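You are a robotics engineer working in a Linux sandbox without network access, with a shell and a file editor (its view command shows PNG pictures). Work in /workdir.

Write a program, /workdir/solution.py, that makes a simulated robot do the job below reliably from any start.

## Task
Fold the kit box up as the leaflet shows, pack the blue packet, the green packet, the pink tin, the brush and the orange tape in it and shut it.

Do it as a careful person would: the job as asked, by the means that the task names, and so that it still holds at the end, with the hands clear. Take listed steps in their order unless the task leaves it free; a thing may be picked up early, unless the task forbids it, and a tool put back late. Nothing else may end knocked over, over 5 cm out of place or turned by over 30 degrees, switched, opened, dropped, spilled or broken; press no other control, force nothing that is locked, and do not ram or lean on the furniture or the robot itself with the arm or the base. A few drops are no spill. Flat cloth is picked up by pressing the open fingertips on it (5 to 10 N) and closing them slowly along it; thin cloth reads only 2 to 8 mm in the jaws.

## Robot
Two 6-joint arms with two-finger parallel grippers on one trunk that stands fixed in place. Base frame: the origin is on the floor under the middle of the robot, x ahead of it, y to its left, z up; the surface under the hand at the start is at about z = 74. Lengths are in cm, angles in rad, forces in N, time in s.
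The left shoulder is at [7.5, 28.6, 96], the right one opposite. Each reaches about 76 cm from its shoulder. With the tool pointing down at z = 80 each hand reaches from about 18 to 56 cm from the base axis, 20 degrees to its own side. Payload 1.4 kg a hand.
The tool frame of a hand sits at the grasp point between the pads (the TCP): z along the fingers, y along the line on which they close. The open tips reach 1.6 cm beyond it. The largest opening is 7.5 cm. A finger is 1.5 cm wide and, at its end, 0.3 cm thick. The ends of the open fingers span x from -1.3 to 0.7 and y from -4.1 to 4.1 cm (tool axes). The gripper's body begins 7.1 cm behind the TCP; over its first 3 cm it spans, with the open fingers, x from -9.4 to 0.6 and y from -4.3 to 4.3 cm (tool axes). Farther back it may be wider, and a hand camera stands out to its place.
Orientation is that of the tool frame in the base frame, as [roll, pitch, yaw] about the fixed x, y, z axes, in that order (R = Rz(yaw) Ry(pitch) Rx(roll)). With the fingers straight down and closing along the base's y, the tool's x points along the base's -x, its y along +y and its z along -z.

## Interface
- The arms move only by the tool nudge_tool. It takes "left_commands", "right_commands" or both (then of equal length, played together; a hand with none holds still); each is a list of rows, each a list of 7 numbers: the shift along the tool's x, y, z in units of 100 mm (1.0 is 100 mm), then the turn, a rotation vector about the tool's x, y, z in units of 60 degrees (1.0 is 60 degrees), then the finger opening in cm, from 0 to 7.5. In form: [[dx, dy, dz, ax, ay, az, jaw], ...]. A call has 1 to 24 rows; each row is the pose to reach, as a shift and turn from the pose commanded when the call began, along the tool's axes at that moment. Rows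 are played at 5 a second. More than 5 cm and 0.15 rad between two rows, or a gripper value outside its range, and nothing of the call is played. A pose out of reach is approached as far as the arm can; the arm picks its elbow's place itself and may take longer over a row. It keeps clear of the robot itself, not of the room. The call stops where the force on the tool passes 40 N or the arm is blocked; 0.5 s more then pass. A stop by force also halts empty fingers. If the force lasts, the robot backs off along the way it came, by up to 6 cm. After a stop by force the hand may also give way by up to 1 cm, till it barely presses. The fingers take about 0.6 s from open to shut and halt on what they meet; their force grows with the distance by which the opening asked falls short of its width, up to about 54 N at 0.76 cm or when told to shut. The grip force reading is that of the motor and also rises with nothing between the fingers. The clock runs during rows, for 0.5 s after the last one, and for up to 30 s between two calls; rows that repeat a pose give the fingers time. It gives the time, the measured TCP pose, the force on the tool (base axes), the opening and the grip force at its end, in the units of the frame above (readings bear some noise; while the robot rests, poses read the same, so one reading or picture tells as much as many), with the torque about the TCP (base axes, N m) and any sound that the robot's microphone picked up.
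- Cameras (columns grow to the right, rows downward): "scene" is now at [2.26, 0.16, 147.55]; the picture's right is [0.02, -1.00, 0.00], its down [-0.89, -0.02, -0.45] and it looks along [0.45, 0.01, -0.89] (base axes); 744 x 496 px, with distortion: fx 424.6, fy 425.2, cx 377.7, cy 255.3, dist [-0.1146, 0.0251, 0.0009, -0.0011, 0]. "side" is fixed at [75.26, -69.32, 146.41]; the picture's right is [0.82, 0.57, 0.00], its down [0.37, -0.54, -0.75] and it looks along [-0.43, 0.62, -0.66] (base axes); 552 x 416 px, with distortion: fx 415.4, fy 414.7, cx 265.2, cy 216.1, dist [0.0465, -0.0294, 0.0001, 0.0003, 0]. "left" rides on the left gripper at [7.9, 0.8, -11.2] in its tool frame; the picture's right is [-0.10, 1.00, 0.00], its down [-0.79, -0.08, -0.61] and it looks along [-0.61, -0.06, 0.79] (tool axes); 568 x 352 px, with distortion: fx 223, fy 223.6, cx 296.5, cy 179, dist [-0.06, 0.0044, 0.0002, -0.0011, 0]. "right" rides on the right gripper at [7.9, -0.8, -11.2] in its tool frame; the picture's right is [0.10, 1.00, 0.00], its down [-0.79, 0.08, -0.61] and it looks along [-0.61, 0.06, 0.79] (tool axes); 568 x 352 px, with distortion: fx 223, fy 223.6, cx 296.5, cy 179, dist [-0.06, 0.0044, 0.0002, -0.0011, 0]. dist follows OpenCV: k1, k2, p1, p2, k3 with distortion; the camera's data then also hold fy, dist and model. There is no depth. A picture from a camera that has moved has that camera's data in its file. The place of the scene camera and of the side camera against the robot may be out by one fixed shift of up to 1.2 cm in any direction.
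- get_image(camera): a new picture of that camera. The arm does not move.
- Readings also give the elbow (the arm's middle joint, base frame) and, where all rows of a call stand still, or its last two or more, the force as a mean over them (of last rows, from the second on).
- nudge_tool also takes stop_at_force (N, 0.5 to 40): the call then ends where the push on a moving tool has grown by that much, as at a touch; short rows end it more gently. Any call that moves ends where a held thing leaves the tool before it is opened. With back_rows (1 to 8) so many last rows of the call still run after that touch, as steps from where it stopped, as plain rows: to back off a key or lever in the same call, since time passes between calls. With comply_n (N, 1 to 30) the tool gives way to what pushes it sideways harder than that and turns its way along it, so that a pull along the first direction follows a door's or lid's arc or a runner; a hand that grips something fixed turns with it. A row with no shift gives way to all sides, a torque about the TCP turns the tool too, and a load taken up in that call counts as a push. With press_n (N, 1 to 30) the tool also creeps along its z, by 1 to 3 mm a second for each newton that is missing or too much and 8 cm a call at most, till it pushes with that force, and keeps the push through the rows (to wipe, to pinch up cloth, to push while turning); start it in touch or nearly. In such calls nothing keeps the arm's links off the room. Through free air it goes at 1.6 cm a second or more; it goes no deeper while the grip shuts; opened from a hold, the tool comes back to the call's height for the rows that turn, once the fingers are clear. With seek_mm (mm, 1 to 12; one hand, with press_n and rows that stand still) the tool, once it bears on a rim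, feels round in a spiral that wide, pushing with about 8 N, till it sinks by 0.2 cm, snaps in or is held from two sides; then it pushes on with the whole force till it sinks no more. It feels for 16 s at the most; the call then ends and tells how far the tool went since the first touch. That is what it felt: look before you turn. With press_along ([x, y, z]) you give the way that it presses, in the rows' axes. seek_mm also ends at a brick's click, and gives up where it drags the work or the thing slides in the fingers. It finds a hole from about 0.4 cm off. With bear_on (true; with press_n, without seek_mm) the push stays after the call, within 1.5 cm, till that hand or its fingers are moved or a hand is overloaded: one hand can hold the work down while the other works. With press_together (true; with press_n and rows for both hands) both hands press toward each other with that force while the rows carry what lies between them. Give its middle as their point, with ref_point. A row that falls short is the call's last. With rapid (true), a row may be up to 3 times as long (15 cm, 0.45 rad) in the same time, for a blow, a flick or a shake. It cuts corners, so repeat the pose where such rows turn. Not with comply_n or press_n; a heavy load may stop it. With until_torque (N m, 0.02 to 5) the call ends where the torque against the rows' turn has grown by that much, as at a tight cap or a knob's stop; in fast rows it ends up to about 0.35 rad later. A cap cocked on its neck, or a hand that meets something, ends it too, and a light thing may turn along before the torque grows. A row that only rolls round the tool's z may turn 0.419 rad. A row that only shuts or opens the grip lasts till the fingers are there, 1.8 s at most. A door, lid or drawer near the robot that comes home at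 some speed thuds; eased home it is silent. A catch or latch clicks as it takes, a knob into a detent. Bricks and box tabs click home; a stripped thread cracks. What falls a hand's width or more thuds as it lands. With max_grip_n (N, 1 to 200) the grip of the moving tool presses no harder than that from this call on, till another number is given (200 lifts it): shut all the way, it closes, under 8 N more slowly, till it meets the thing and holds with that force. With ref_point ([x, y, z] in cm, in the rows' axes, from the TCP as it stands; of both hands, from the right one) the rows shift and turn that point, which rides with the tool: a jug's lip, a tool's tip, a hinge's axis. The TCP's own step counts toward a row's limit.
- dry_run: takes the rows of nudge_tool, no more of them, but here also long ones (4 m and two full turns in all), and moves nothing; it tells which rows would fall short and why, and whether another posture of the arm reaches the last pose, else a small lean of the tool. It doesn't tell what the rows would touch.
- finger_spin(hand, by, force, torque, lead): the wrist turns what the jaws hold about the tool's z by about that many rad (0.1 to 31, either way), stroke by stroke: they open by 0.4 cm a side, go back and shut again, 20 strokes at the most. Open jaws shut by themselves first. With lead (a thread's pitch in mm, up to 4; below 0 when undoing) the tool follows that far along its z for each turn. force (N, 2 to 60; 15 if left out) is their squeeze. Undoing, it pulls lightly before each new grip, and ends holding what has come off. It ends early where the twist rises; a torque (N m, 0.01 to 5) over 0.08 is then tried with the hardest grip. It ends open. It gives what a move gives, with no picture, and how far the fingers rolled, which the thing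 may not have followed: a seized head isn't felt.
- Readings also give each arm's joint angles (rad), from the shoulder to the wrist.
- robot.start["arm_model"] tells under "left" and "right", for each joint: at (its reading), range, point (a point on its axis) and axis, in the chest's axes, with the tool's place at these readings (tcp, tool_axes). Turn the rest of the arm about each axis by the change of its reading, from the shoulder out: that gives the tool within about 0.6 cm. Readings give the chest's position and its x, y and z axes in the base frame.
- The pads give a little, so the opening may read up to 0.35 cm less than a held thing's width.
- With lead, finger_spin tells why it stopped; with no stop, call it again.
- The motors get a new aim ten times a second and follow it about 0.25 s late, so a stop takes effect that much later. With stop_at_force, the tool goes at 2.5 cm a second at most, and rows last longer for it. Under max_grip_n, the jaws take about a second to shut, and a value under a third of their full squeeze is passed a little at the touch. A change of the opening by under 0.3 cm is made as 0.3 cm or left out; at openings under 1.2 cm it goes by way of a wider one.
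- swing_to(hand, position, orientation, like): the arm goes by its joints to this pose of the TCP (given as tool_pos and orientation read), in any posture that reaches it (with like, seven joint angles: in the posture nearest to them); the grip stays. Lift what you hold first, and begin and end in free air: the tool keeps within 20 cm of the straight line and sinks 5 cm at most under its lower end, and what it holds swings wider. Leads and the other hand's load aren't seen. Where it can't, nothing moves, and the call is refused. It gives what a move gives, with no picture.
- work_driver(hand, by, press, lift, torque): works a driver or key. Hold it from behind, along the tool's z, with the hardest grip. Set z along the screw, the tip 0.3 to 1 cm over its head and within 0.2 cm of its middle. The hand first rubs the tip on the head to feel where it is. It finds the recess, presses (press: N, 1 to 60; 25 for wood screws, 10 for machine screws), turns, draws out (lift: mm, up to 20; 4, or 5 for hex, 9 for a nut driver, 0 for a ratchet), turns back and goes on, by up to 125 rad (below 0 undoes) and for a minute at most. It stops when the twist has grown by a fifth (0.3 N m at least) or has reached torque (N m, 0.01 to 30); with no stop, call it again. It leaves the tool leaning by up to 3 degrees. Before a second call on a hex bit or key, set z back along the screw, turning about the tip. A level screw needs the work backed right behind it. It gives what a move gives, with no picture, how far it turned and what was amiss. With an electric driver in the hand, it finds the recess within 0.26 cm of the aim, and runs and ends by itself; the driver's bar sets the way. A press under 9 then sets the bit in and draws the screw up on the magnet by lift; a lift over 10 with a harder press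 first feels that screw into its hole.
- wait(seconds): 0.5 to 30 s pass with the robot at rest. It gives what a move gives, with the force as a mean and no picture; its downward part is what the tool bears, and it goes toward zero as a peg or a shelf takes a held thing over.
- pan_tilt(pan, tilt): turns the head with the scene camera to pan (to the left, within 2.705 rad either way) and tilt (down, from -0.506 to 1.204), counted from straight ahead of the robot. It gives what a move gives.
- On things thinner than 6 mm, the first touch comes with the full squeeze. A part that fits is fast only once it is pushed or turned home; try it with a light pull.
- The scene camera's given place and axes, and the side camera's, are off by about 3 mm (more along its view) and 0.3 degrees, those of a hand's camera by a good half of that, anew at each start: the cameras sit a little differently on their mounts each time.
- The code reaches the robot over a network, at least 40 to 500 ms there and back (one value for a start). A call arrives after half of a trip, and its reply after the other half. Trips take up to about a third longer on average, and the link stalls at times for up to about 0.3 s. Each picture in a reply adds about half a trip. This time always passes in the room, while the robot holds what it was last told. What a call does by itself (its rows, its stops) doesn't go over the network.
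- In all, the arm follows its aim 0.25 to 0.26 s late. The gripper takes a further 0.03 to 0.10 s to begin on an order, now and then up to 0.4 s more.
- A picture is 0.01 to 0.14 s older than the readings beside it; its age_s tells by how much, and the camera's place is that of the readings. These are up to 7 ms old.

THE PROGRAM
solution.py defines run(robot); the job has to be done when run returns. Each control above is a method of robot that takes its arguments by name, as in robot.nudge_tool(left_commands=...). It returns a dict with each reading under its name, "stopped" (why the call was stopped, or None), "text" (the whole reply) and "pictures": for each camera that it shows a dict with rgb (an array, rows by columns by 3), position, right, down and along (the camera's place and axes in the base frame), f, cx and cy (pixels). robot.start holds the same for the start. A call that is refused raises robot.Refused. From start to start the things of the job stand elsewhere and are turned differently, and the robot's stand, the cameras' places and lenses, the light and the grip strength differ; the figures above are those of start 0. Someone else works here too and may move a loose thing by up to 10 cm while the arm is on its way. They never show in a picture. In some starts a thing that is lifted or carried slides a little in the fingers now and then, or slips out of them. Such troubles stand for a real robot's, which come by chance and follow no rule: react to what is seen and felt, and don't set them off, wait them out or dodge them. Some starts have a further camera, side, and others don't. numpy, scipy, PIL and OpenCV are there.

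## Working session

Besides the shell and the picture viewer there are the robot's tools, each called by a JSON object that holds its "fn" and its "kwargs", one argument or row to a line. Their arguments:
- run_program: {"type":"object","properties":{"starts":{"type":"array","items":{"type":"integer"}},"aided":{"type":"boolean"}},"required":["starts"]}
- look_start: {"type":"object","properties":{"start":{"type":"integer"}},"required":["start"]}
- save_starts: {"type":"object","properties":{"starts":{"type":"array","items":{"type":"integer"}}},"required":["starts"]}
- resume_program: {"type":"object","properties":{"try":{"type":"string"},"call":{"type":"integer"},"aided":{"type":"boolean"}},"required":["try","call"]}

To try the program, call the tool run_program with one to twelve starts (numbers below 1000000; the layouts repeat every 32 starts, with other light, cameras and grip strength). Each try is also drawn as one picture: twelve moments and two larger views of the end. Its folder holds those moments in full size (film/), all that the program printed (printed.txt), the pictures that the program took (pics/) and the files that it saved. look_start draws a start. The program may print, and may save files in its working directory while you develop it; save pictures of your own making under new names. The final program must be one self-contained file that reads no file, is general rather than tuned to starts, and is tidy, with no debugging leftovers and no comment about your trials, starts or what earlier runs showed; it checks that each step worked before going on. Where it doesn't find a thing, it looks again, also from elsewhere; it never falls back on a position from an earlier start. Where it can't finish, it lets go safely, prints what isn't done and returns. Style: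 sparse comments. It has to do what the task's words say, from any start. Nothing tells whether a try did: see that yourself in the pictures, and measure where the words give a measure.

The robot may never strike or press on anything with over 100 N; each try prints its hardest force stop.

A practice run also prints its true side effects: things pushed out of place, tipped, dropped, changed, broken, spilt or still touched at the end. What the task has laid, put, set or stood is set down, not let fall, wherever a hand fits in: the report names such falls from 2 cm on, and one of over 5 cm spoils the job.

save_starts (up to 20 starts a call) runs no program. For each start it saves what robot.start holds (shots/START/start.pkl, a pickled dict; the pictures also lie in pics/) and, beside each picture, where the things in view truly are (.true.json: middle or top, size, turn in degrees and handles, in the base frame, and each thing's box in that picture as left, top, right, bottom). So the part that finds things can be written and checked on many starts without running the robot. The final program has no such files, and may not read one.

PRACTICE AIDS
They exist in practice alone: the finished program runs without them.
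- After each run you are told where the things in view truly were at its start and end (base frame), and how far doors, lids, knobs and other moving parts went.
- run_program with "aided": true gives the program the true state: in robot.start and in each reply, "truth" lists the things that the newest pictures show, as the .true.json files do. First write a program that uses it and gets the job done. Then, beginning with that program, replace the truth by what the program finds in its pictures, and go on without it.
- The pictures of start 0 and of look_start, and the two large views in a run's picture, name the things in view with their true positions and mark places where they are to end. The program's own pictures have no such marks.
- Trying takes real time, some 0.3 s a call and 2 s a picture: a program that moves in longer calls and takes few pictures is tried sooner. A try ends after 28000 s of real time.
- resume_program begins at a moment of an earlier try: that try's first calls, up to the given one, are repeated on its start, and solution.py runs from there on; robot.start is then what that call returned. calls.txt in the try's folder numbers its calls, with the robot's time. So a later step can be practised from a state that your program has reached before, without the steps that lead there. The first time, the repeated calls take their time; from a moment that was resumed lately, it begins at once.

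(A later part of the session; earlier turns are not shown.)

{"fn": "resume_program", "kwargs": {
  "try": "141_start167",
  "call": 696,
  "aided": true
}}

```text
start 167: the program ran to its end; ended at 1597 s after 3 calls; force stops 0; side effects: wj kit lid is still touched; wj kit flap is still touched; picture: runs/142_start167/film.png
truly, at the start (base frame, cm): kit box middle [50.3, -6.7, 74.1], turned 18.0 degrees; blue packet middle [41.4, -34.5, 74.9], turned 156.0 degrees; kit box inside top [50.3, -6.6, 74.3], turned 18.0 degrees; green packet middle [66.1, -29.0, 74.9], turned 42.0 degrees; pink tin middle [67.9, -40.1, 74.8], turned 129.0 degrees; brush middle [48.4, 43.9, 74.9], turned -131.0 degrees; orange tape middle [65.0, 32.8, 74.9], turned 135.0 degrees; kit box lid flap middle [40.0, 25.3, 74.1], turned to 0.0 degrees (shut 90.0, open 0.0); kit box lid middle [43.3, 15.1, 74.1], turned to -0.0 degrees (shut 90.0, open 0.0); kit box left front ear middle [41.8, -21.8, 74.1], turned to -0.0 degrees (shut 90.0, open 0.0); kit box right lid wing middle [54.3, 19.0, 74.1], turned to 0.0 degrees (shut 90.0, open 0.0); kit box left lid wing middle [32.0, 11.8, 74.1], turned to 0.0 degrees (shut 90.0, open 0.0); clamp bar middle [65.0, -74.0, 74.5], turned 0.0 degrees
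truly, at the end (base frame, cm): kit box middle [46.1, -13.6, 74.1], turned -2.0 degrees; blue packet middle [40.6, -8.8, 75.2], turned -92.0 degrees; kit box inside top [46.1, -13.5, 74.3], turned -2.0 degrees; green packet middle [50.7, -8.5, 75.2], turned 88.0 degrees; pink tin middle [48.8, -15.7, 75.1], turned -136.0 degrees; brush middle [46.3, -8.9, 75.2], turned 88.0 degrees; orange tape middle [42.1, -15.4, 75.2], turned 42.0 degrees; kit box lid flap middle [45.8, -21.4, 81.4], turned to 90.8 degrees (shut 90.0, open 0.0); kit box wall top middle [45.8, -22.5, 79.3], turned to 82.4 degrees (shut 90.0, open 0.0); kit box back wall middle [46.4, -4.3, 76.7], turned to 86.6 degrees (shut 90.0, open 0.0); kit box left back ear middle [39.1, -4.5, 76.8], turned to 89.3 degrees (shut 90.0, open 0.0); kit box inner wall middle [45.8, -22.1, 76.8], turned to 96.8 degrees (shut 90.0, open 0.0); kit box front wall middle [45.7, -22.8, 76.7], turned to 89.5 degrees (shut 90.0, open 0.0); kit box lid middle [46.1, -12.6, 81.3], turned to 79.3 degrees (shut 90.0, open 0.0); kit box left front ear middle [38.5, -22.2, 76.8], turned to 89.6 degrees (shut 90.0, open 0.0); kit box right front ear middle [53.0, -22.7, 76.8], turned to 89.6 degrees (shut 90.0, open 0.0)
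truly, parts that move: kit box lid flap turns from 90 (shut) to 0 (open) degrees: 0 at the start, 0 to 117.8 on the way, 90.8 at the end; kit box lid turns from 90 (shut) to 0 (open) degrees: -0 at the start, -0.7 to 79.6 on the way, 79.3 at the end; kit box left front ear turns from 90 (shut) to 0 (open) degrees: -0 at the start, -14.3 to 168.4 on the way, 89.6 at the end; kit box right lid wing turns from 90 (shut) to 0 (open) degrees: 0 at the start, 0 to 172 on the way, 93.5 at the end; kit box left lid wing turns from 90 (shut) to 0 (open) degrees: 0 at the start, 0 to 172 on the way, 90 at the end; kit box left side turns from 90 (shut) to 0 (open) degrees: 0 at the start, 0 to 144.5 on the way, 88.9 at the end; kit box back wall turns from 90 (shut) to 0 (open) degrees: -0 at the start, -2.7 to 90.5 on the way, 86.6 at the end; kit box right back ear turns from 90 (shut) to 0 (open) degrees: 0 at the start, -37.4 to 155.8 on the way, 89.3 at the end
```

```bash
cd /workdir; cat runs/142_start167/log.txt; ls runs/142_start167/pics | tail -8; python3 - <<'E'
import glob,cv2,numpy as np
fs=sorted(glob.glob('/workdir/runs/142_start167/pics/*.png'))[-3:]
ims=[]
for f in fs:
    im=cv2.imread(f)
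    if 'scene' in f: im=im[120:330,290:610]
    im=cv2.resize(im,(900,560),interpolation=cv2.INTER_CUBIC); ims.append(np.clip(255*(im/255.)**.7,0,255).astype(np.uint8))
ims.append(ims[0]*0)
cv2.imwrite('/workdir/v/a.png',np.vstack([np.hstack(ims[:2]),np.hstack(ims[2:])]))
E
```

```text
b86.7 l79.3 f90.8 [ 46.1 -13.6  -2. ] {'kit box': 3, 'blue packet': 3, 'kit box inside': 3, 'green packet': 3, 'pink tin': 3, 'brush': 3, 'orange tape': 3, 'kit box lid flap': 3, 'kit box wall top': 3, 'kit box back wall': 3, 'kit box left back ear': 3, 'kit box inner wall': 3, 'kit box front wall': 3, 'kit box lid': 3, 'kit box left front ear': 3, 'kit box right front ear': 3}
{'front': 89.5, 'top': 82.4, 'inner': 96.8, 'back': np.float64(86.73302941802986), 'lid': 79.3, 'flap': 90.8, 'front ear+': 89.6, 'front ear-': 89.6, 'back ear-': 89.3}
left [-4.3  8.9 -0.6] w 0.0 [array([-4.3,  8.9, -0.6]), array([-4.3,  8.9, -0.6])] z [ 0.  -0.3 -0.9] [1.1, 0.6, 20.9]
right [-0.4 -6.5  6.8] w 4.48 [array([-0.3, -4.9,  8.3]), array([-0.4, -8.2,  5.3])] z [-0.   0.7 -0.7] [-1.9, -0.3, 5.9]
lid [-0.   1.   7.3]
lid flap [-0.  -7.8  7.4]
wall top [ 0.  -8.9  5.3]
762_scene.json
762_scene.png
763_right.json
763_right.png
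764_left.json
764_left.png
```

View /workdir/v/a.png

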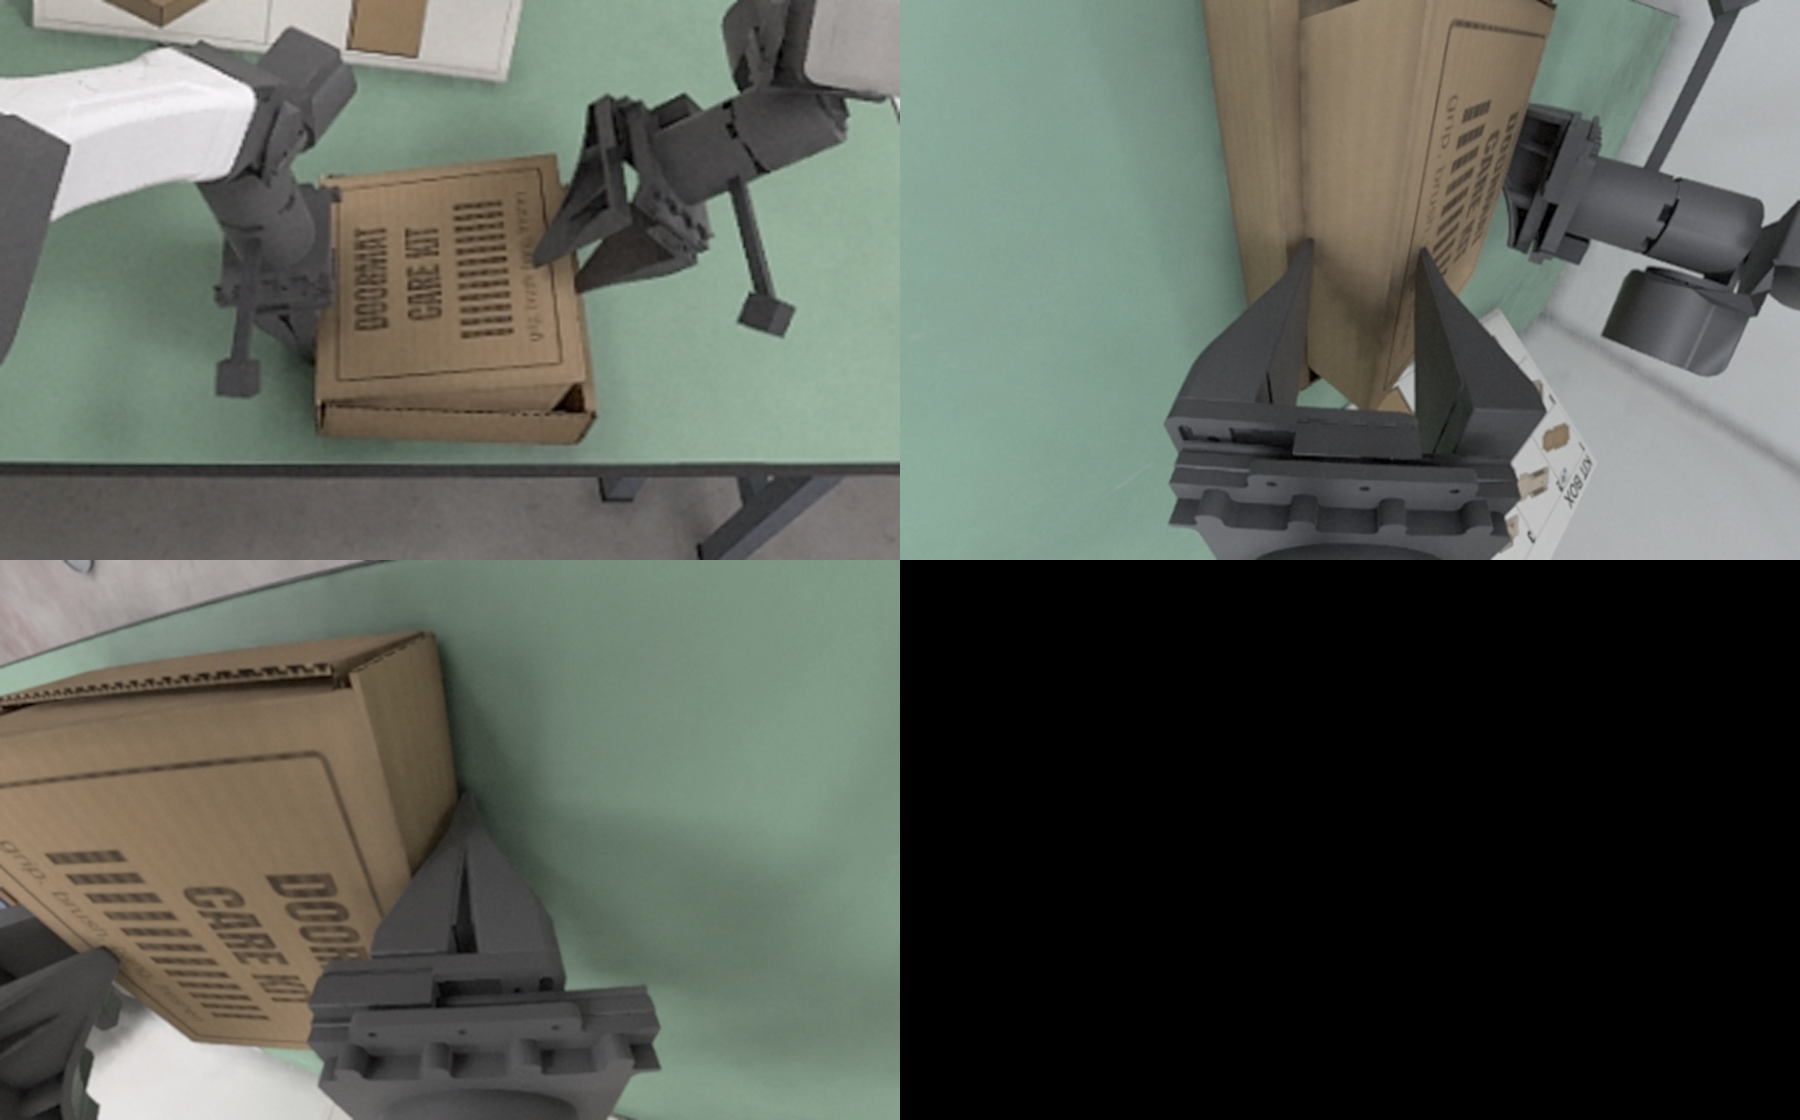

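```bash
cd /workdir; grep -n -A22 "over " runs/137_start103/log.txt | head -40 | cut -c1-230; echo; tail -12 runs/137_start103/forces.txt | cut -c1-220 | head -0; awk '$1>=700 && $1<=732' runs/137_start103/forces.txt | cut -c1-220; sed -n '699,731p' runs/137_start103/calls.txt | awk '{printf "%s:%s:%s ",$1,$2,substr($4,1,3)}'; echo; cat runs/140_start103/log.txt | cut -c1-220; ls runs/137_start103/film; grep -h " cap " runs/13[4-7]_*/log.txt | awk '$6==7' | cut -c1-170 | head -60
```

```text
79:699 1663s over l m5.9 | [48. -2.  6.] [-0.2  0.9  0.8] sh0.72 bac 92/91 lid 54/56
80-705 1677s took r m0.6 | [48. -2.  5.] [-0.1  1.1  0.3]  lid 63/64 be+ 88/90
81-710 1690s cap l m3.3 3 [1.6 0.  1. ] [-6.4 11.2] [-6.4 11.4] | [48. -1.  5.] [-0.2  1.4  0.3]  bac 92/85 lid 63/70 fla 56/77
82-714 1696s cap l m3.3 4 [ 1.6 -1.3  0.9] [-5.7 10.4] [-5.8 10.4] | [48. -1.  5.] [-0.3  1.4  0.3]  fla 56/97
83-718 1702s cap l m3.3 5 [ 0.7 -3.  -1. ] [-4.5  9.8] [-5.1  9.5] | [48. -1.  5.] [-0.3  1.4  0.3]  fla 56/121
84-719 1703s cap l m3.3 6 [ 0.7 -3.  -1. ] [-5.4  8.2] [-5.5  8. ] | [48. -1.  5.] [-0.2  1.4  0.3]  bac 92/89
85-723 1709s cap l m3.3 7 [ 2.  -2.8 -0.5] [-6.   6.6] [-6.   6.8] | [48. -1.  5.] [0.3 1.9 2.3]  lid 63/82 fla 56/118
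86-729 1727s shut None | [ 48. -13.   2.] [-0.   0.4  0.1] sh0.66 bac 82/50 lid 105/56 fla 32/70 be+ 88/87
87-739 stroke home 3.7 f89 t87.2 s179.2
88:759 1795s over l m3.1 | [ 49. -17.  -3.] [0.4 3.1 1.9] sh0.68 bac 87~61 lid 38/61 fla 69/69 w+ 91/91
89-shutting the lid: the lid has fallen back
90-768 1818s review None | [ 49. -16.  -6.] [0.2 3.8 0.4] sh0.70 bac 90/53 lid 24/58 fla 88/69 be+ 88~94 be- 88~94
91-781 stroke home 3.7 f90 t85.3 s179.2
92-793 1884s slide r m-0.0 [ 48.6 -16.   -0.1] [46.8 -7.1 -0.1] | [48. -7. -4.] [ 0.1  4.2 -0.2] sh0.65 bac 92/47 lid 10/54 fla 98/68 be- 88/90
93-   not seen 797 0.54
94-shutting the lid: the box is not seen where it should be
95-802 1906s review None | [49. -6. -4.] [ 0.2  4.5 -0.3] sh0.64 
96-813 stroke home 3.7 f89 t86.2 s179.2
97:831 1972s over l m3.3 | [ 49. -13.  -1.] [0.1 0.6 0.7]  bac 62/65 lid 62/59 fla 64/68 be+ 88~86 be- 88/101
98-shutting the lid: the lid has fallen back
99-840 1994s review None | [ 49. -14.   0.] [0.  0.5 1.1]  bac 48~53 be+ 88~96 be- 88/90
100-848 stroke home 3.7 f89 t87.8 s179.2
101-858 2045s slide r m0.4 [ 48.5 -13.6   0. ] [46.6 -7.7  0.1] | [47. -8.  7.] [-0.1  0.6  1.3] sh0.80 
102-   not seen 876 0.58
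103-shutting the lid: the box is not seen where it should be
104-885 2104s review None | [ 48. -11.   6.] [-0.4  3.6  0.7] sh0.66 bac 87~53 lid 27/58 fla 86/67 w+ 91/87 w- 91/87
105-   not seen 888 0.57
106-shutting the lid: the box is not seen where it should be
107-893 2125s review None | [ 48. -11.   6.] [-0.4  3.8  0.6] sh0.61 bac 87~50 lid 19/54 fla 91/63
108-901 stroke home 3.7 f90 t85.2 s179.1
109-   not seen 904 0.46
110-shutting the lid: the box is not seen where it should be
111-   not seen 909 0.58
112-912 2174s review None | [ 48. -13.   6.] [-0.3  2.6  0.7] sh0.62 bac 70/48 lid 36/52 fla 110/64 be+ 88/86
113-Traceback (most recent call last):
114-  File "solution.py", line 2411, in run
115-    try: f()
116-         ~^^
117-  File "solution.py", line 2275, in finish
118-    self.shut(170)

706 l plan [  0.   0. -18.] read [ 0.   0.2 18.1] felt [  0.6  -0.3 -16.7] q [0.4 1.  1.2 0.8 1.4 0.5] tip [46.9  8.3 73.4] z [ 0.  -0.2 -1. ] w 0.0 
699:1664.2:get 700:1668.5:nud 701:1671.1:nud 702:1673.1:nud 703:1676.6:nud 704:1677.0:get 705:1677.8:get 706:1683.6:nud 707:1685.4:nud 708:1687.0:nud 709:1688.4:nud 710:1689.8:nud 711:1691.3:nud 712:1692.7:nud 713:1694.1:nud 714:1695.5:nud 715:1697.0:nud 716:1698.5:nud 717:1700.0:nud 718:1701.5:nud 719:1703.0:nud 720:1704.6:nud 721:1705.9:nud 722:1707.3:nud 723:1708.7:nud 724:1713.2:nud 725:1715.2:nud 726:1718.3:nud 727:1722.8:nud 728:1727.1:nud 729:1727.5:get 730:1732.2:nud 731:1732.7:get 
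at ('137_start103', 705) 0.008
jaw 4.4 z [ 0.3  0.2 -1. ] x [-1.   0.  -0.3] {'blue': array([-5.6,  3.8,  1.2]), 'gree': array([4.3, 4.5, 1.2]), 'pink': array([ 3.4, -2.7,  1.1]), 'brus': array([-0.3,  3.1,  1.2]), 'oran': array([-4.4, -3.3,  1.2])}
prop [-0.2 10.  -0.6] [-0.3 11.1 -0.6]
710 3 [1.6 0.1 1. ] b85 l70 f76 box [48.2 -2.8  5. ] plan [-6.4 11.4] at [-5.  11.3] fingers [-7.1 10.6] [-2.9 12. ] felt [0.8 1.  0.6]
714 4 [ 1.3 -1.6  0.8] b85 l70 f98 box [48.3 -2.8  5. ] plan [-5.8 10.4] at [-4.3 10.5] fingers [-6.3  9.6] [-2.3 11.4] felt [ 0.3  1.  -0.3]
718 5 [ 1.1 -2.8 -0.8] b85 l74 f112 box [48.3 -2.8  5. ] plan [-5.1  9.5] at [-3.6  9.5] fingers [-5.6  8.5] [-1.7 10.4] felt [ 0.1  2.3 -0.8]
720 6 [ 1.  -2.6 -0.6] b86 l79 f110 box [48.2 -2.7  5. ] plan [-5.5  8. ] at [-4.3  7.8] fingers [-6.2  6.7] [-2.5  9. ] felt [-0.4  1.7 -0.4]
724 7 [ 0.9 -1.7  0.2] b87 l84 f102 box [48.1 -2.6  4. ] plan [-6.   6.8] at [-5.   6.6] fingers [-6.8  5.3] [-3.2  7.9] felt [-0.7  1.4  0.8]
725 7.3 b87 l86 f96 box [48.  -2.6  4. ] plan [-7.4  6.8] at [-5.1  6.3] fingers [-7.   5.3] [-3.2  7.4] felt [-0.2  1.1 -1.2]
728 7.7 b87 l88 f93 box [48.  -2.6  4. ] plan [-7.1  6.7] at [-5.2  6.1] fingers [-7.2  5.4] [-3.1  6.9] felt [-0.5 -0.4 -2.1]
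731 8.0 b87 l90 f91 box [48.  -2.7  4. ] plan [-6.7  6.5] at [-5.1  5.9] fingers [-7.2  5.4] [-3.   6.4] felt [-0.7 -1.8 -3.6]
734 8.3 b87 l92 f88 box [48.  -2.7  4. ] plan [-6.8  6.3] at [-5.1  5.7] fingers [-7.3  5.4] [-3.   5.9] felt [-0.7 -1.9 -6.7]
735 8.7 b87 l94 f85 box [48.  -2.7  3. ] plan [-6.8  6. ] at [-5.   5.3] fingers [-7.2  5.2] [-2.8  5.3] felt [-0.9 -2.4 -8.7]
736 9.0 b87 l94 f85 box [48.  -2.7  3. ] plan [-6.9  5.7] at [-5.   5.5] fingers [-7.2  5.6] [-2.8  5.4] felt [ -0.3  -2.5 -13.9]
737 9.3 b87 l94 f85 box [48.  -2.7  3. ] plan [-6.9  5.7] at [-5.   5.5] fingers [-7.2  5.6] [-2.8  5.3] felt [-0.1 -2.  -8.8]
738 9.7 b87 l94 f85 box [48.  -2.7  3. ] plan [-6.9  5.7] at [-5.   5.5] fingers [-7.1  5.6] [-2.8  5.3] felt [ 0.1 -1.5 -4.4]
739 10.0 b87 l94 f85 box [48.  -2.7  3. ] plan [-6.9  5.7] at [-5.2  5.6] fingers [-7.4  5.8] [-3.   5.4] felt [ 0.2 -0.6 -0.8]
740 10.3 b87 l94 f85 box [48.  -2.7  3. ] plan [-6.9  8.1] at [-5.4  7.9] fingers [-7.6  8.1] [-3.3  7.7] felt [ 0.2 -0.3  0.5]
741 10.7 b87 l94 f85 box [48.  -2.7  3. ] plan [-6.9 10.4] at [-5.4 10.2] fingers [-7.6 10.4] [-3.2 10. ] felt [ 0.2 -0.3  0.4]
742 11.0 b87 l94 f85 box [48.  -2.7  3. ] plan [-6.9 12.7] at [-5.5 12.5] fingers [-7.7 12.7] [-3.3 12.3] felt [ 0.5 -0.2 -0.7]
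743 end b87 l94 f85 box [48.  -2.7  3. ] plan [-6.9 12.7] at [-5.5 12.5] fingers [-7.6 12.7] [-3.3 12.3] felt [ 0.5 -0.2 -0.8]
00_0s.png
01_969s.png
02_1393s.png
03_1516s.png
04_1643s.png
05_1796s.png
06_1894s.png
07_2002s.png
08_2049s.png
09_2104s.png
10_2155s.png
11_2189s.png
669 1272s cap l m2.3 7 [ 0.3 -1.2 -0.4] [-6.2  6.5] [-6.   6.6] | [36. -3. -7.] [ 0.6  0.2 -0.8]  lid 62/82 fla 51/98
919 1944s cap l m2.4 7 [-0.4 -1.4 -0.8] [-6.2  6.4] [-6.   6.6] | [ 36.  -9. -12.] [ 0.2  0.5 -0.2]  lid 66/82 fla 57/103
773 1749s cap r m3.7 7 [ 1.2  2.8 -0.5] [-6.   6.6] [-6.   6.7] | [ 49.   6. 167.] [ 0.4 -0.2 -1.3]  fla 46/106
757 1463s cap l m2.9 7 [ 0.6 -1.4  0. ] [-6.1  6.8] [-6.   6.6] | [ 41. -10.  -1.] [ 0.6  0.1 -0.3]  lid 65/82 fla 56/105
802 1506s cap l m2.3 7 [ 0.  -2.7 -1. ] [-5.8  7.2] [-6.   6.6] | [ 38. -19.  -5.] [ 0.9 -0.3 -0.1]  
761 1607s cap l m2.9 7 [ 1.  -1.8 -0.3] [-5.9  6.6] [-6.   6.7] | [45. -8.  9.] [-1.   0.4 -0.8]  lid 66/84
767 1793s cap l m3.2 7 [ 1.1 -2.3  0. ] [-6.2  6.6] [-6.   6.7] | [46. -6.  8.] [0.2 0.7 0.4]  lid 63/82 fla 55/100
669 1309s cap l m2.3 7 [-1.1 -2.1 -1. ] [-6.   7.1] [-6.   6.6] | [ 34.  -7. -11.]   fla 51/92
651 1351s cap r m2.8 7 [ 0.6  2.2 -0.5] [-6.2  6.6] [-6.   6.6] | [ 42.   5. 176.]   lid 61/82 fla 58/100
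836 1750s cap l m2.3 7 [ 0.3 -2.  -0.8] [-5.9  7.3] [-6.   6.6] | [ 46. -15.   3.] [ 0.3 -0.8 -1.3]  lid 70/83
799 1743s cap r m3.2 7 [ 1.8  3.  -0.8] [-5.8  6.6] [-6.   6.8] | [ 48.   4. 168.] [ 0.4 -0.9 -0.4]  lid 66/79
723 1709s cap l m3.3 7 [ 2.  -2.8 -0.5] [-6.   6.6] [-6.   6.8] | [48. -1.  5.] [0.3 1.9 2.3]  lid 63/82 fla 56/118
815 1625s cap l m3.1 7 [ 0.6 -2.4 -0.5] [-6.1  6.5] [-6.   6.7] | [44. -4.  4.] [-0.9  0.5  0.2]  bac 91/87 lid 65/83 fla 54/105
772 1796s cap l m3.0 7 [ 0.2 -2.5 -0.7] [-6.1  6.5] [-6.   6.6] | [46. -5. -1.] [ 0.8 -0.1 -0.9]  bac 91/88 lid 64/80
854 1631s cap r m3.1 7 [ 1.7  3.  -0.6] [-5.8  6.7] [-6.   6.8] | [ 49.   6. 169.]   bac 87/90 lid 65/78 fla 52/118
991 2205s cap r m3.1 7 [ 1.1  2.  -0.1] [-6.1  6.8] [-6.   6.7] | [ 46.   4. 171.]   lid 67/81
688 1370s cap l m3.1 7 [ 1.  -2.3 -0.7] [-6.1  6.5] [-6.   6.7] | [45. -3. 10.] [ 0.4  0.6 -0.2]  bac 89/86 lid 64/82 fla 55/105
800 1721s cap l m3.0 7 [ 1.3 -2.5 -0.5] [-6.   6.7] [-6.   6.7] | [43. -5. 11.] [-0.3  0.1 -0.3]  bac 88/86 lid 65/82 fla 53/103
914 1744s cap r m3.8 7 [ 1.5  1.9 -0.4] [-6.   6.5] [-6.   6.7] | [ 47.   4. 167.] [ 0.   0.3 -0.5]  fla 46/102
642 1274s cap l m2.9 7 [ 1.1 -2.8 -0.6] [-5.9  6.4] [-6.   6.6] | [43. -1.  7.] [ 0.3  0.1 -0. ]  lid 61/79 fla 55/116
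```

```bash
cd /workdir; cat src/x_eyes.py; cat /tmp/r1.py; sed -n 1,135p src/h_fold.py; grep -n "def press_home" -A32 src/h_fold.py
```

```text
class Eyes(Rig, Dev):
    tucked = False

    def expect(self, name, angle):
        self.box.angle[name] = angle

    def look(self, hand=None, *names, wide=False):
        D = dict(pics={}, arms={h: dict(a.__dict__) for h, a in self.arms.items()}, prior=(self.box.pose.copy(), dict(self.box.angle)), names=names, wide=wide)
        for c in ['scene'] + [hand] * bool(hand) + ['side'] * ('side' in self.robot.start.get('cams', 'side') and self.tucked and not os.environ.get('MOCK')):
            D['pics'][c] = {k: v for k, v in self.robot.get_image(camera=c)['pictures'][c].items() if k != 'rgb'}; D['pics'][c]['n'] = self.robot.n
        self.box.pose = self.robot.pose(); self.box.angle.update(self.robot.angles())
        D.update(T=dict(self.robot.T), pose=self.box.pose.copy(), angle=dict(self.box.angle), fresh=dict(self.robot.fresh))
        if not os.environ.get('MOCK'): pickle.dump(D, open('look%04d.pkl' % self.robot.n, 'wb'))

    def calibrate(self):
        self.box = Box(self.robot.pose()); Rb, c = placement(self.box.pose)
        for h, a in self.arms.items():
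            self.park(self.arms[OTHER[h]]); rows, Y = [], []
            for (x, y, z), tilt, roll in (((40, 16, 90), .2, 0), ((38, 13, 86), .3, 1.1), ((50, 14, 88), .6, -.9), ((36, 18, 84), 0, -.5), ((34, -3, 86), .3, .6), ((42, 3, 85), .5, -.4)):
                p = vec(x, y * a.side + 2, z); rad = unit([x - 6, p[1] - 30 * a.side, 0])
                self.travel(a, key(p, rotv(cross(rad, EZ) * tilt) @ rotv(EZ * roll * a.side) @ frame(-EZ, -rad), 3))
                p = self.robot.get_image(camera=h)['pictures'][h]
                if not os.environ.get('MOCK'): pickle.dump(dict(pics={h: {**{k: v for k, v in p.items() if k != 'rgb'}, 'n': self.robot.n}}, arms={h: dict(a.__dict__) for h, a in self.arms.items()}, pose=self.box.pose.copy(), angle=dict(self.box.angle)), open('cal%04d.pkl' % self.robot.n, 'wb'))
                Rc, tc = campose(p); pr, Rr, P, A = a.fk(a.q); pt, Rt = a.fk(a.true_q())[:2]; Q = Rt @ Rr.T
                Rc, tc = Q @ Rc, pt + Q @ (tc - pr)
                R, t, n, m, sd, rms = fit_blank(p, Rb.T @ Rc, Rb.T @ (tc - c)); R = Rb @ R; t = Rb @ t + c
                if sd[:3].max() > .3: continue
                J = np.r_[cross(A, tc - P).T, 20 * A.T]; C = np.zeros((6, 6)); C[:3, :3] = Rt; C[3:, 3:] = Rt * 20
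                rows.append(np.c_[J, C]); Y.append(np.r_[t - tc, 20 * logr(R @ Rc.T)])
            while True:
                A = np.vstack(rows); y = np.concatenate(Y); w = .08 / np.r_[np.ones(6) * 2 * DEG, [.13] * 3, [.17 * DEG] * 3]
                x = np.linalg.solve(A.T @ A + np.diag(w ** 2), A.T @ y); e = norm((y - A @ x).reshape(-1, 6))
                if e.max() < .3 or len(Y) < 4: break
                rows.pop(e.argmax()); Y.pop(e.argmax())
            if not os.environ.get('MOCK'): a.offset = x[:6]; a.way = a.way + x[:6]
            print('cal', h, len(rows), x[:6] / DEG, (y - A @ x).std().round(2))
            self.park(a)


class Trial(Dev, Job):
    def move(self, arm, keys, step=2., **options):
        if not getattr(self, 'fine', 0): return super().move(arm, keys, step, **options)
        for k in keys:
            super().move(arm, [k], step, **options)
            T = self.robot.angles(); b = Box(self.robot.pose())
            print(self.robot.n, arm.name[0], 'b%.0f l%.0f f%.0f' % (T['back'], T['lid'], T['flap']), 'box', self.robot.pose() / vec(1, 1, DEG), 'plan', self.box.local(k[0]), 'at', b.local(arm.pose()[0]), 'F', k[3], arm.felt())


def run(robot):
    job = at_any(Trial, robot, [('137_start103', 729)], [], True)
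    job.rivals = LID_STATES
    job.doubt.update(back=WIDE, lid=WIDE, flap=WIDE)
    try:
        job.review(); job.log('review', None); job.fine = 1
        job.raise_lid()
    except Exception:
        import traceback; print(traceback.format_exc()[-300:])

# ---------------------------------------------------------------- folding

SIDES, WINGS, EARS = ['side+', 'side-'], ['wing+', 'wing-'], ['back ear+', 'back ear-', 'front ear+', 'front ear-']


class Folder(Eyes):
    """Folds the blank up into an open box."""

    def plan(self, stroke, skip=(), others=None, hands=HANDS, paired=False):
        return self.choose(stroke.moved(*placement(self.box.pose)), self.obstacles(skip), others, hands, paired and others is not None)

    def approach(self, make, skip=(), plan=None, others=None, hands=HANDS):
        """Go to a stroke's first waypoint and look from there; gives its waypoints as the box then lies."""
        for attempt in range(3):
            plan = plan or self.plan(make(), skip, others, hands)
            if plan.margin < -.6:
                raise Cramped('no posture for the stroke')
            self.begin(plan)
            before = self.box.rims(), self.box.pose.copy()
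            self.look(plan.hand)
            if norm(self.box.world(self.box.rims()) - self.box.world(*before)).max() < 1.5:
                return plan, self.again(plan, make())
            plan = None
        raise Trouble('the box keeps moving')

    def again(self, plan, stroke):
        return stroke.moved(*placement(self.box.pose)).keys(plan.index)

    def ease(self, strokes, poses):
        """For each pose of the box: the margin that the best alternative of the hardest stroke has."""
        R, t = spin(EZ, poses[:, 2])[:, None, None], np.c_[poses[:, :2], np.full(len(poses), TABLE)][:, None, None]
        worst = np.full(len(poses), 9.)
        for s in strokes:
            tip, tool, force, best = turned(R, s.tip) + t, R @ s.R, turned(R, s.force), np.full(len(poses), -9.)
            jaw = np.broadcast_to(s.jaw, tip.shape[:-1])
            for side in {1, -1} - {-np.sign(s.end[0] * np.cos(self.box.pose[2]))}:
                q, spare, forearm = posture(side, tip, tool)
                *aim, twist = strained(tip, tool, force)
                margin = np.minimum.reduce([spare - 1, posture(side, *aim)[1] - 1, (.24 - twist) * 40]).min(2)
                margin = np.minimum(margin, np.minimum(2 * floor_gap(tip, tool, jaw).min(2) + 1, (1.3 - abs(np.diff(q, axis=2)).max((2, 3))) * 6))
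                margin = np.minimum(margin, self.room.footing(tip, tool, jaw, force))
                k = margin > -3
                balls = covering(tip[k], tool[k], jaw[k], forearm[k])
                margin[k] = np.minimum(margin[k], np.minimum(2 * plate_gap(balls) - .8, self.room.gap(balls)).min(1, initial=9))
                best = np.maximum(best, margin.max(1))
            worst = np.minimum(worst, best)
        return worst

    def contents(self):
        return [name for name, pose in self.room.items.items() if (abs(self.box.local(pose * vec(1, 1, 0))[:2]) < (10, 9)).all()]

    def precarious(self):
        """Whether the box is about to go over the table's edge, or to push an item over it."""
        room, box, contents = self.room, self.box, self.contents()
        return min(room.poise(box.world(box.rims()), box.pose, contents), room.berth(box, box.pose, contents + room.inland(6))) < -1.5

    def handles(self):
        return [n for n in ('side+', 'side-', 'front') if self.box.angle[n] > 55 and (n != 'front' or self.clicked)]

    def places(self):
        """Where the box may be slid to, how far that is and what it costs. At need it may nudge items that lie well inside the table."""
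        room, box, contents = self.room, self.box, self.contents()
        steps = np.array(grid(np.arange(-12, 13, 2), np.arange(-9, 10, 3), np.arange(-32, 33, 8) * DEG if self.handles() else [0])).T
        poses, rims, way = box.pose + steps, box.rims(), norm(steps * vec(1, 1, 20))
        poise, spare = np.array([(room.poise(points, pose, contents), room.fit(points)) for pose in poses for points in [box.world(rims, pose)]]).T
        path = np.array([poses - back * steps for back in (0, .33, .67)])
        strict, loose = room.berth(box, path, contents + room.inland(10)), room.berth(box, path, contents)
        spare, passing, here = np.minimum(spare, strict[0]), strict.min(0), way.argmin()
        nudge = np.maximum(min(0., loose[0, here]) - np.minimum(loose[0], loose.min(0) + .5), 0)
        allowed = (poise >= 0) & (spare >= min(0., spare[here])) & (passing >= min(0., passing[here]) - .5) & (nudge < 7.5) | (way == 0)
        astray = np.hypot(poses[:, 1] + 2 * np.cos(poses[:, 2]), 20 * wrap(poses[:, 2], np.pi))
        cost = way / 16 + astray / 20 + .5 * np.exp(-np.minimum.reduce([spare, poise + 1, loose[0].clip(-1)])) + (nudge > 0) * (3 + nudge / 2)
        keep = np.argsort(way + 8 * (nudge > 0) + 1e3 * ~allowed)[:min(360, allowed.sum())]
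        return poses[keep], way[keep], cost[keep]

    def suit(self, *strokes):
        """Slide the box to where the strokes can be played, unless they can where it is."""
        for attempt in range(3):
            cramped, self.cramped = self.cramped, False
            here = -9. if cramped else self.ease(strokes, self.box.pose[None])[0]
            if here > .6 - .3 * attempt:
                return
            poses, way, cost = self.places()
            ease = self.ease(strokes, poses)
            cost = (cost + np.exp(1.5 - ease)) * np.where(way < 3, 1 + 99 * cramped, 1 + cramped * self.random.random(len(way)))
            if ease[cost.argmin()] < here + .3:
                return
            self.release()
            self.slide(poses[cost.argmin()])

    def slide(self, goal):
        R1, t1 = placement(goal)

        def stroke():
            R0, t0 = placement(self.box.pose)
            if self.handles():
                tip, R, rock = (np.concatenate(a) for a in zip(*[handle_keys(self.box, n) for n in self.handles()]))
                jaw, shut, cost, press, drag = 4., 0., abs(rock) / 30, 0 * EZ, 0 * EZ
            else:
                tools = leanings(20, 20, 8)
                u, v, j = grid((-4, 0, 4), (2, 7), range(len(tools)))
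                tip, R = np.c_[u, v, 0 * u + CARD], tools[j.astype(int)]
                jaw = shut = 6.
                cost, press = 30 * abs(R[:, 2, 1]) + abs(u) / 4 + abs(v - 7) / 5, -6 * EZ
                drag = 3.3 * R0.T @ unit(t1 - t0 + 1e-6)
            end, Q = (tip @ R1.T + t1 - t0) @ R0, R0.T @ R1 @ R
            return Stroke([key(tip + 6 * EZ, R, jaw), key(tip, R, jaw), key(tip, R, shut, press + drag), key(end, Q, shut, press + drag),
                           key(end, Q, shut, press), key(end, Q, jaw), key(end + 6 * EZ, Q, jaw)], cost)

        plan, keys = self.approach(stroke, skip=['side+', 'side-', 'front ear+', 'front ear-'] + family('front') if self.handles() else NAMES)
        self.move(plan.arm, keys[:2])
        if self.handles() and self.grip(plan.arm, 0, 14, hold=4) < .08:
            raise Trouble('missed the wall')
        self.move(plan.arm, keys[2:3], step=1.5)
        bias = self.settle(plan.arm, keys[3], np.zeros(3), vec(3, 3, 0))
        self.move(plan.arm, [key(keys[4][0] + bias / 3, *keys[4][1:])] + keys[5:], step=1.5)
        old, riding = Box(self.box.pose), {name: self.room.items.pop(name) for name in self.contents()}
        self.box.pose = np.array(goal)
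        self.look(plan.hand, 4)
        for name, pose in riding.items():
            self.room.items.setdefault(name, vec(*self.box.world(old.local(pose * vec(1, 1, 0)))[:2], pose[2] + self.box.pose[2] - old.pose[2]))
        self.log('slide', plan, old.pose, goal)

    def pinch(self, name):
        self.release()
        plan, keys = self.approach(lambda: pinch_stroke(self.box, name), family(name))
        arm, out, before = plan.arm, placement(self.box.pose)[0] @ PANELS[name].out, free_edge(self.box, name)[1]
        self.move(arm, keys[:2])
        self.move(arm, keys[2:6], step=1., max_grip_n=21)
        self.grip(arm, keys[6][2], 21, hold=3)
        self.move(arm, keys[6:], step=.4)
        (tip, R), jaw = arm.planned(), min(7.5, arm.width + 2.2)
        self.grip(arm, min(7.5, arm.width + .8), hold=1)
        self.move(arm, [key(tip + .3 * out, R, arm.jaw, -3 * EZ), key(tip + .9 * out + .5 * EZ, R, jaw)])
331:    def press_home(self):
332-        """The tabs hold by friction, and each grip on the wall eases them out a little."""
333-        self.release()
334-        plan, keys = self.approach(home_stroke, NAMES)
335-        self.settle(plan.arm, keys[1], np.zeros(3), vec(.8, .8, .5))
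336-        for again in range(3):
337-            self.move(plan.arm, keys[2:4], step=1., hold=4)
338-        self.move(plan.arm, keys[4:])
339-        self.log('stroke', None, 'home', plan.margin)
340-
341-    def fold_front(self):
342-        def step():
343-            self.suit(tuck_stroke(self.box), *[raise_stroke(self.box, True)] * int(self.box.angle['front'] < 30))
344-            if self.box.angle['front'] > 30:
345-                return self.tuck()
346-            if free_edge(self.box, 'inner')[1] < 10:
347-                return self.pinch('inner')
348-            self.raise_front()
349-        self.persist('rolling the front wall over', lambda: self.clicked, step, 14, family('front'))
350-        for name in family('front') + SIDES + EARS[2:]:
351-            self.expect(name, 90., FIXED)
352-        self.attempt('pressing the tabs home', self.press_home)
353-
354-    def crease(self, name):
355-        """Stand a panel up and press its crease, so that it stays upright."""
356-        ways = [(1.15, .1), (1.3, .3), (1.3, .9), (1.7, 0), (1.15, .5), (1.5, 1.3), (2., .3), (1.15, 0), (1.7, .9), (2.2, 0)]
357-
358-        def step():
359-            self.fold(name)
360-            self.flatten(name, *ways.pop(0))
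361-            self.pressed.add(name)
362-        self.persist('creasing the ' + name, lambda: name in self.pressed and self.box.angle[name] > 82, step, len(ways), family(name))
363-
```

```bash
cd /workdir; grep -n "def partners" -A30 src/h_fold.py; grep -n "def bring" -A16 src/h_fold.py; grep -n "def attempt" -A48 src/h_fold.py; sed -n 1,75p src/g_strokes.py | grep -n "class Stroke" -A45; grep -n "class Stroke" -A42 src/b_reach.py; grep -n "def rolled" -A8 src/g_strokes.py;  grep -n "def heading" -A5 src/*.py
```

```text
226:    def partners(self, make, skip, hold, around=(), paired=False):
227-        """The plans for a stroke and for holding the box with the other hand meanwhile."""
228-        pairs = []
229-        for hand in HANDS:
230-            work = self.plan(make(), skip, hands=[hand])
231-            if work.margin > -.6:
232-                pairs.append((work, self.plan(hold(), around, work.balls(), [OTHER[hand]], paired)))
233-                if pairs[-1][1].margin < 1:
234-                    work = self.plan(make(), skip, pairs[-1][1].balls(), [hand], paired)
235-                    pairs.append((work, self.plan(hold(), around, work.balls(), [OTHER[hand]], paired)))
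236-        pairs = [p for p in pairs if min(p[0].margin, p[1].margin) > -.6]
237-        if not pairs:
238-            raise Cramped('no postures for both hands')
239-        return min(pairs, key=lambda p: p[0].score + p[1].score)
240-
241-    def bring(self, plan, make):
242-        """Like approach, but the other hand stays where it is."""
243-        if plan.margin < -.6:
244-            raise Cramped('no posture for the stroke')
245-        self.last = plan
246-        self.travel(plan.arm, plan.keys[0])
247-        self.look(plan.hand)
248-        return plan, self.again(plan, make())
249-
250-    def held(self, make, skip, press, near):
251-        """Press the box down with one hand and bring the other to the start of a stroke."""
252-        def hold():
253-            return hold_stroke(self.box, press, near)
254-        work, holder = self.partners(make, skip, hold)
255-        if holder.arm.force[2] > 1 - press or arm_gap(work.balls(), holder.arm.balls()).min() < 3:
256-            self.release()
241:    def bring(self, plan, make):
242-        """Like approach, but the other hand stays where it is."""
243-        if plan.margin < -.6:
244-            raise Cramped('no posture for the stroke')
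245-        self.last = plan
246-        self.travel(plan.arm, plan.keys[0])
247-        self.look(plan.hand)
248-        return plan, self.again(plan, make())
249-
250-    def held(self, make, skip, press, near):
251-        """Press the box down with one hand and bring the other to the start of a stroke."""
252-        def hold():
253-            return hold_stroke(self.box, press, near)
254-        work, holder = self.partners(make, skip, hold)
255-        if holder.arm.force[2] > 1 - press or arm_gap(work.balls(), holder.arm.balls()).min() < 3:
256-            self.release()
257-            holder, keys = self.approach(hold, (), holder, work.balls(), [holder.hand])
188:    def attempt(self, what, step, names=()):
189-        """Take a step; if it goes wrong, let go and look again. The named creases are then in doubt, a single one till the next stroke."""
190-        try:
191-            step()
192-            self.unsure = set()
193-        except self.troubles as trouble:
194-            print(f'{what}: {trouble}')
195-            self.failures += [self.last] * bool(self.last)
196-            self.doubt.update(dict.fromkeys(names, WIDE))
197-            self.unsure = set(names) if len(names) == 1 else set()
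198-            self.recover()
199-            self.cramped = isinstance(trouble, Cramped)
200-            self.log('review', None)
201-
202-    def persist(self, what, done, step, tries, names=()):
203-        """Repeat a step until it shows as done."""
204-        self.failures, patience = [], 3
205-        for again in range(tries):
206-            if done():
207-                break
208-            if len(self.failures) >= patience:
209-                self.cramped, patience = True, patience + 3
210-            self.cramped |= self.precarious()
211-            self.attempt(what, step, names)
212-        self.unsure = set()
213-        if not done():
214-            raise Trouble(what + ' is not done')
215-
216-    def fold(self, name, enough=56):
217-        def step():
218-            self.suit(*folding_strokes(self.box, name))
219-            plan = self.plan(roll_stroke(self.box, name), family(name)) if self.box.angle[name] > 6 else None
220-            if plan and plan.margin > -.3 and (plan.stroke.risk[0] < 3 or self.box.angle[name] > 30):
221-                self.roll(name, plan)
222-            else:
223-                self.pinch(name)
224-        self.persist('folding the ' + name, lambda: self.box.angle[name] > enough, step, 20, [name])
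225-
226-    def partners(self, make, skip, hold, around=(), paired=False):
227-        """The plans for a stroke and for holding the box with the other hand meanwhile."""
228-        pairs = []
229-        for hand in HANDS:
230-            work = self.plan(make(), skip, hands=[hand])
231-            if work.margin > -.6:
232-                pairs.append((work, self.plan(hold(), around, work.balls(), [OTHER[hand]], paired)))
233-                if pairs[-1][1].margin < 1:
234-                    work = self.plan(make(), skip, pairs[-1][1].balls(), [hand], paired)
235-                    pairs.append((work, self.plan(hold(), around, work.balls(), [OTHER[hand]], paired)))
236-        pairs = [p for p in pairs if min(p[0].margin, p[1].margin) > -.6]
107:class Stroke:
108-    """Alternative runs of waypoints, as arrays over (alternative, waypoint)."""
109-
110-    def __init__(self, keys, cost=0., end=0., **traits):
111-        shapes = ((3,), (3, 3), (), (3,), (3,))
112-        n = np.broadcast_shapes((1,), *[v.shape[:v.ndim - len(s)] for k in keys for v, s in zip(k, shapes)])
113-        self.tip, self.R, self.jaw, self.force, self.moment = (
114-            np.stack([np.broadcast_to(k[i], n + s) for k in keys], 1) for i, s in enumerate(shapes))
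115-        self.cost, self.end, self.index = np.zeros(n) + cost, np.zeros(n) + end, np.arange(n[0])
116-        self.__dict__.update(traits)
117-
118-    def only(self, chosen):
119-        new = Stroke.__new__(Stroke)
120-        new.__dict__ = {name: v[chosen] for name, v in self.__dict__.items()}
121-        return new
122-
123-    def moved(self, R, t):
124-        new = self.only(slice(None))
125-        new.tip, new.R, new.force, new.moment = self.tip @ R.T + t, R @ self.R, self.force @ R.T, self.moment @ R.T
126-        return new
127-
128-    def keys(self, i=0):
129-        return [key(*k) for k in zip(self.tip[i], self.R[i], self.jaw[i], self.force[i], self.moment[i])]
130-
131-    def balls(self, side):
132-        poses = (self.tip, self.R), strained(self.tip, self.R, self.force)[:2]
133-        return np.concatenate([covering(tip, R, self.jaw, posture(side, tip, R)[2]) for tip, R in poses], 1)
134-
19:def rolled(panel, roll, rock, flip):
20-    """The tool with its pads along a crease: rolled about it from upright, and rocked in the pads' plane."""
21-    return spin(panel.axis, roll * DEG) @ spin(panel.out, rock * DEG) @ frame(-EZ, along(flip, panel.axis))
22-
23-
24-def stations(name, coarse):
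25-    span = SPAN[name[:4]]
26-    return np.linspace(-span, span, 3 if coarse else 5), (1, -1), np.arange(-36, 37, 12 if coarse else 6)
27-
src/g_strokes.py:15:def heading(slope):
src/g_strokes.py-16-    return along(np.cos(slope * DEG), EY) + along(np.sin(slope * DEG), EZ)
src/g_strokes.py-17-
src/g_strokes.py-18-
src/g_strokes.py-19-def rolled(panel, roll, rock, flip):
src/g_strokes.py-20-    """The tool with its pads along a crease: rolled about it from upright, and rocked in the pads' plane."""
```

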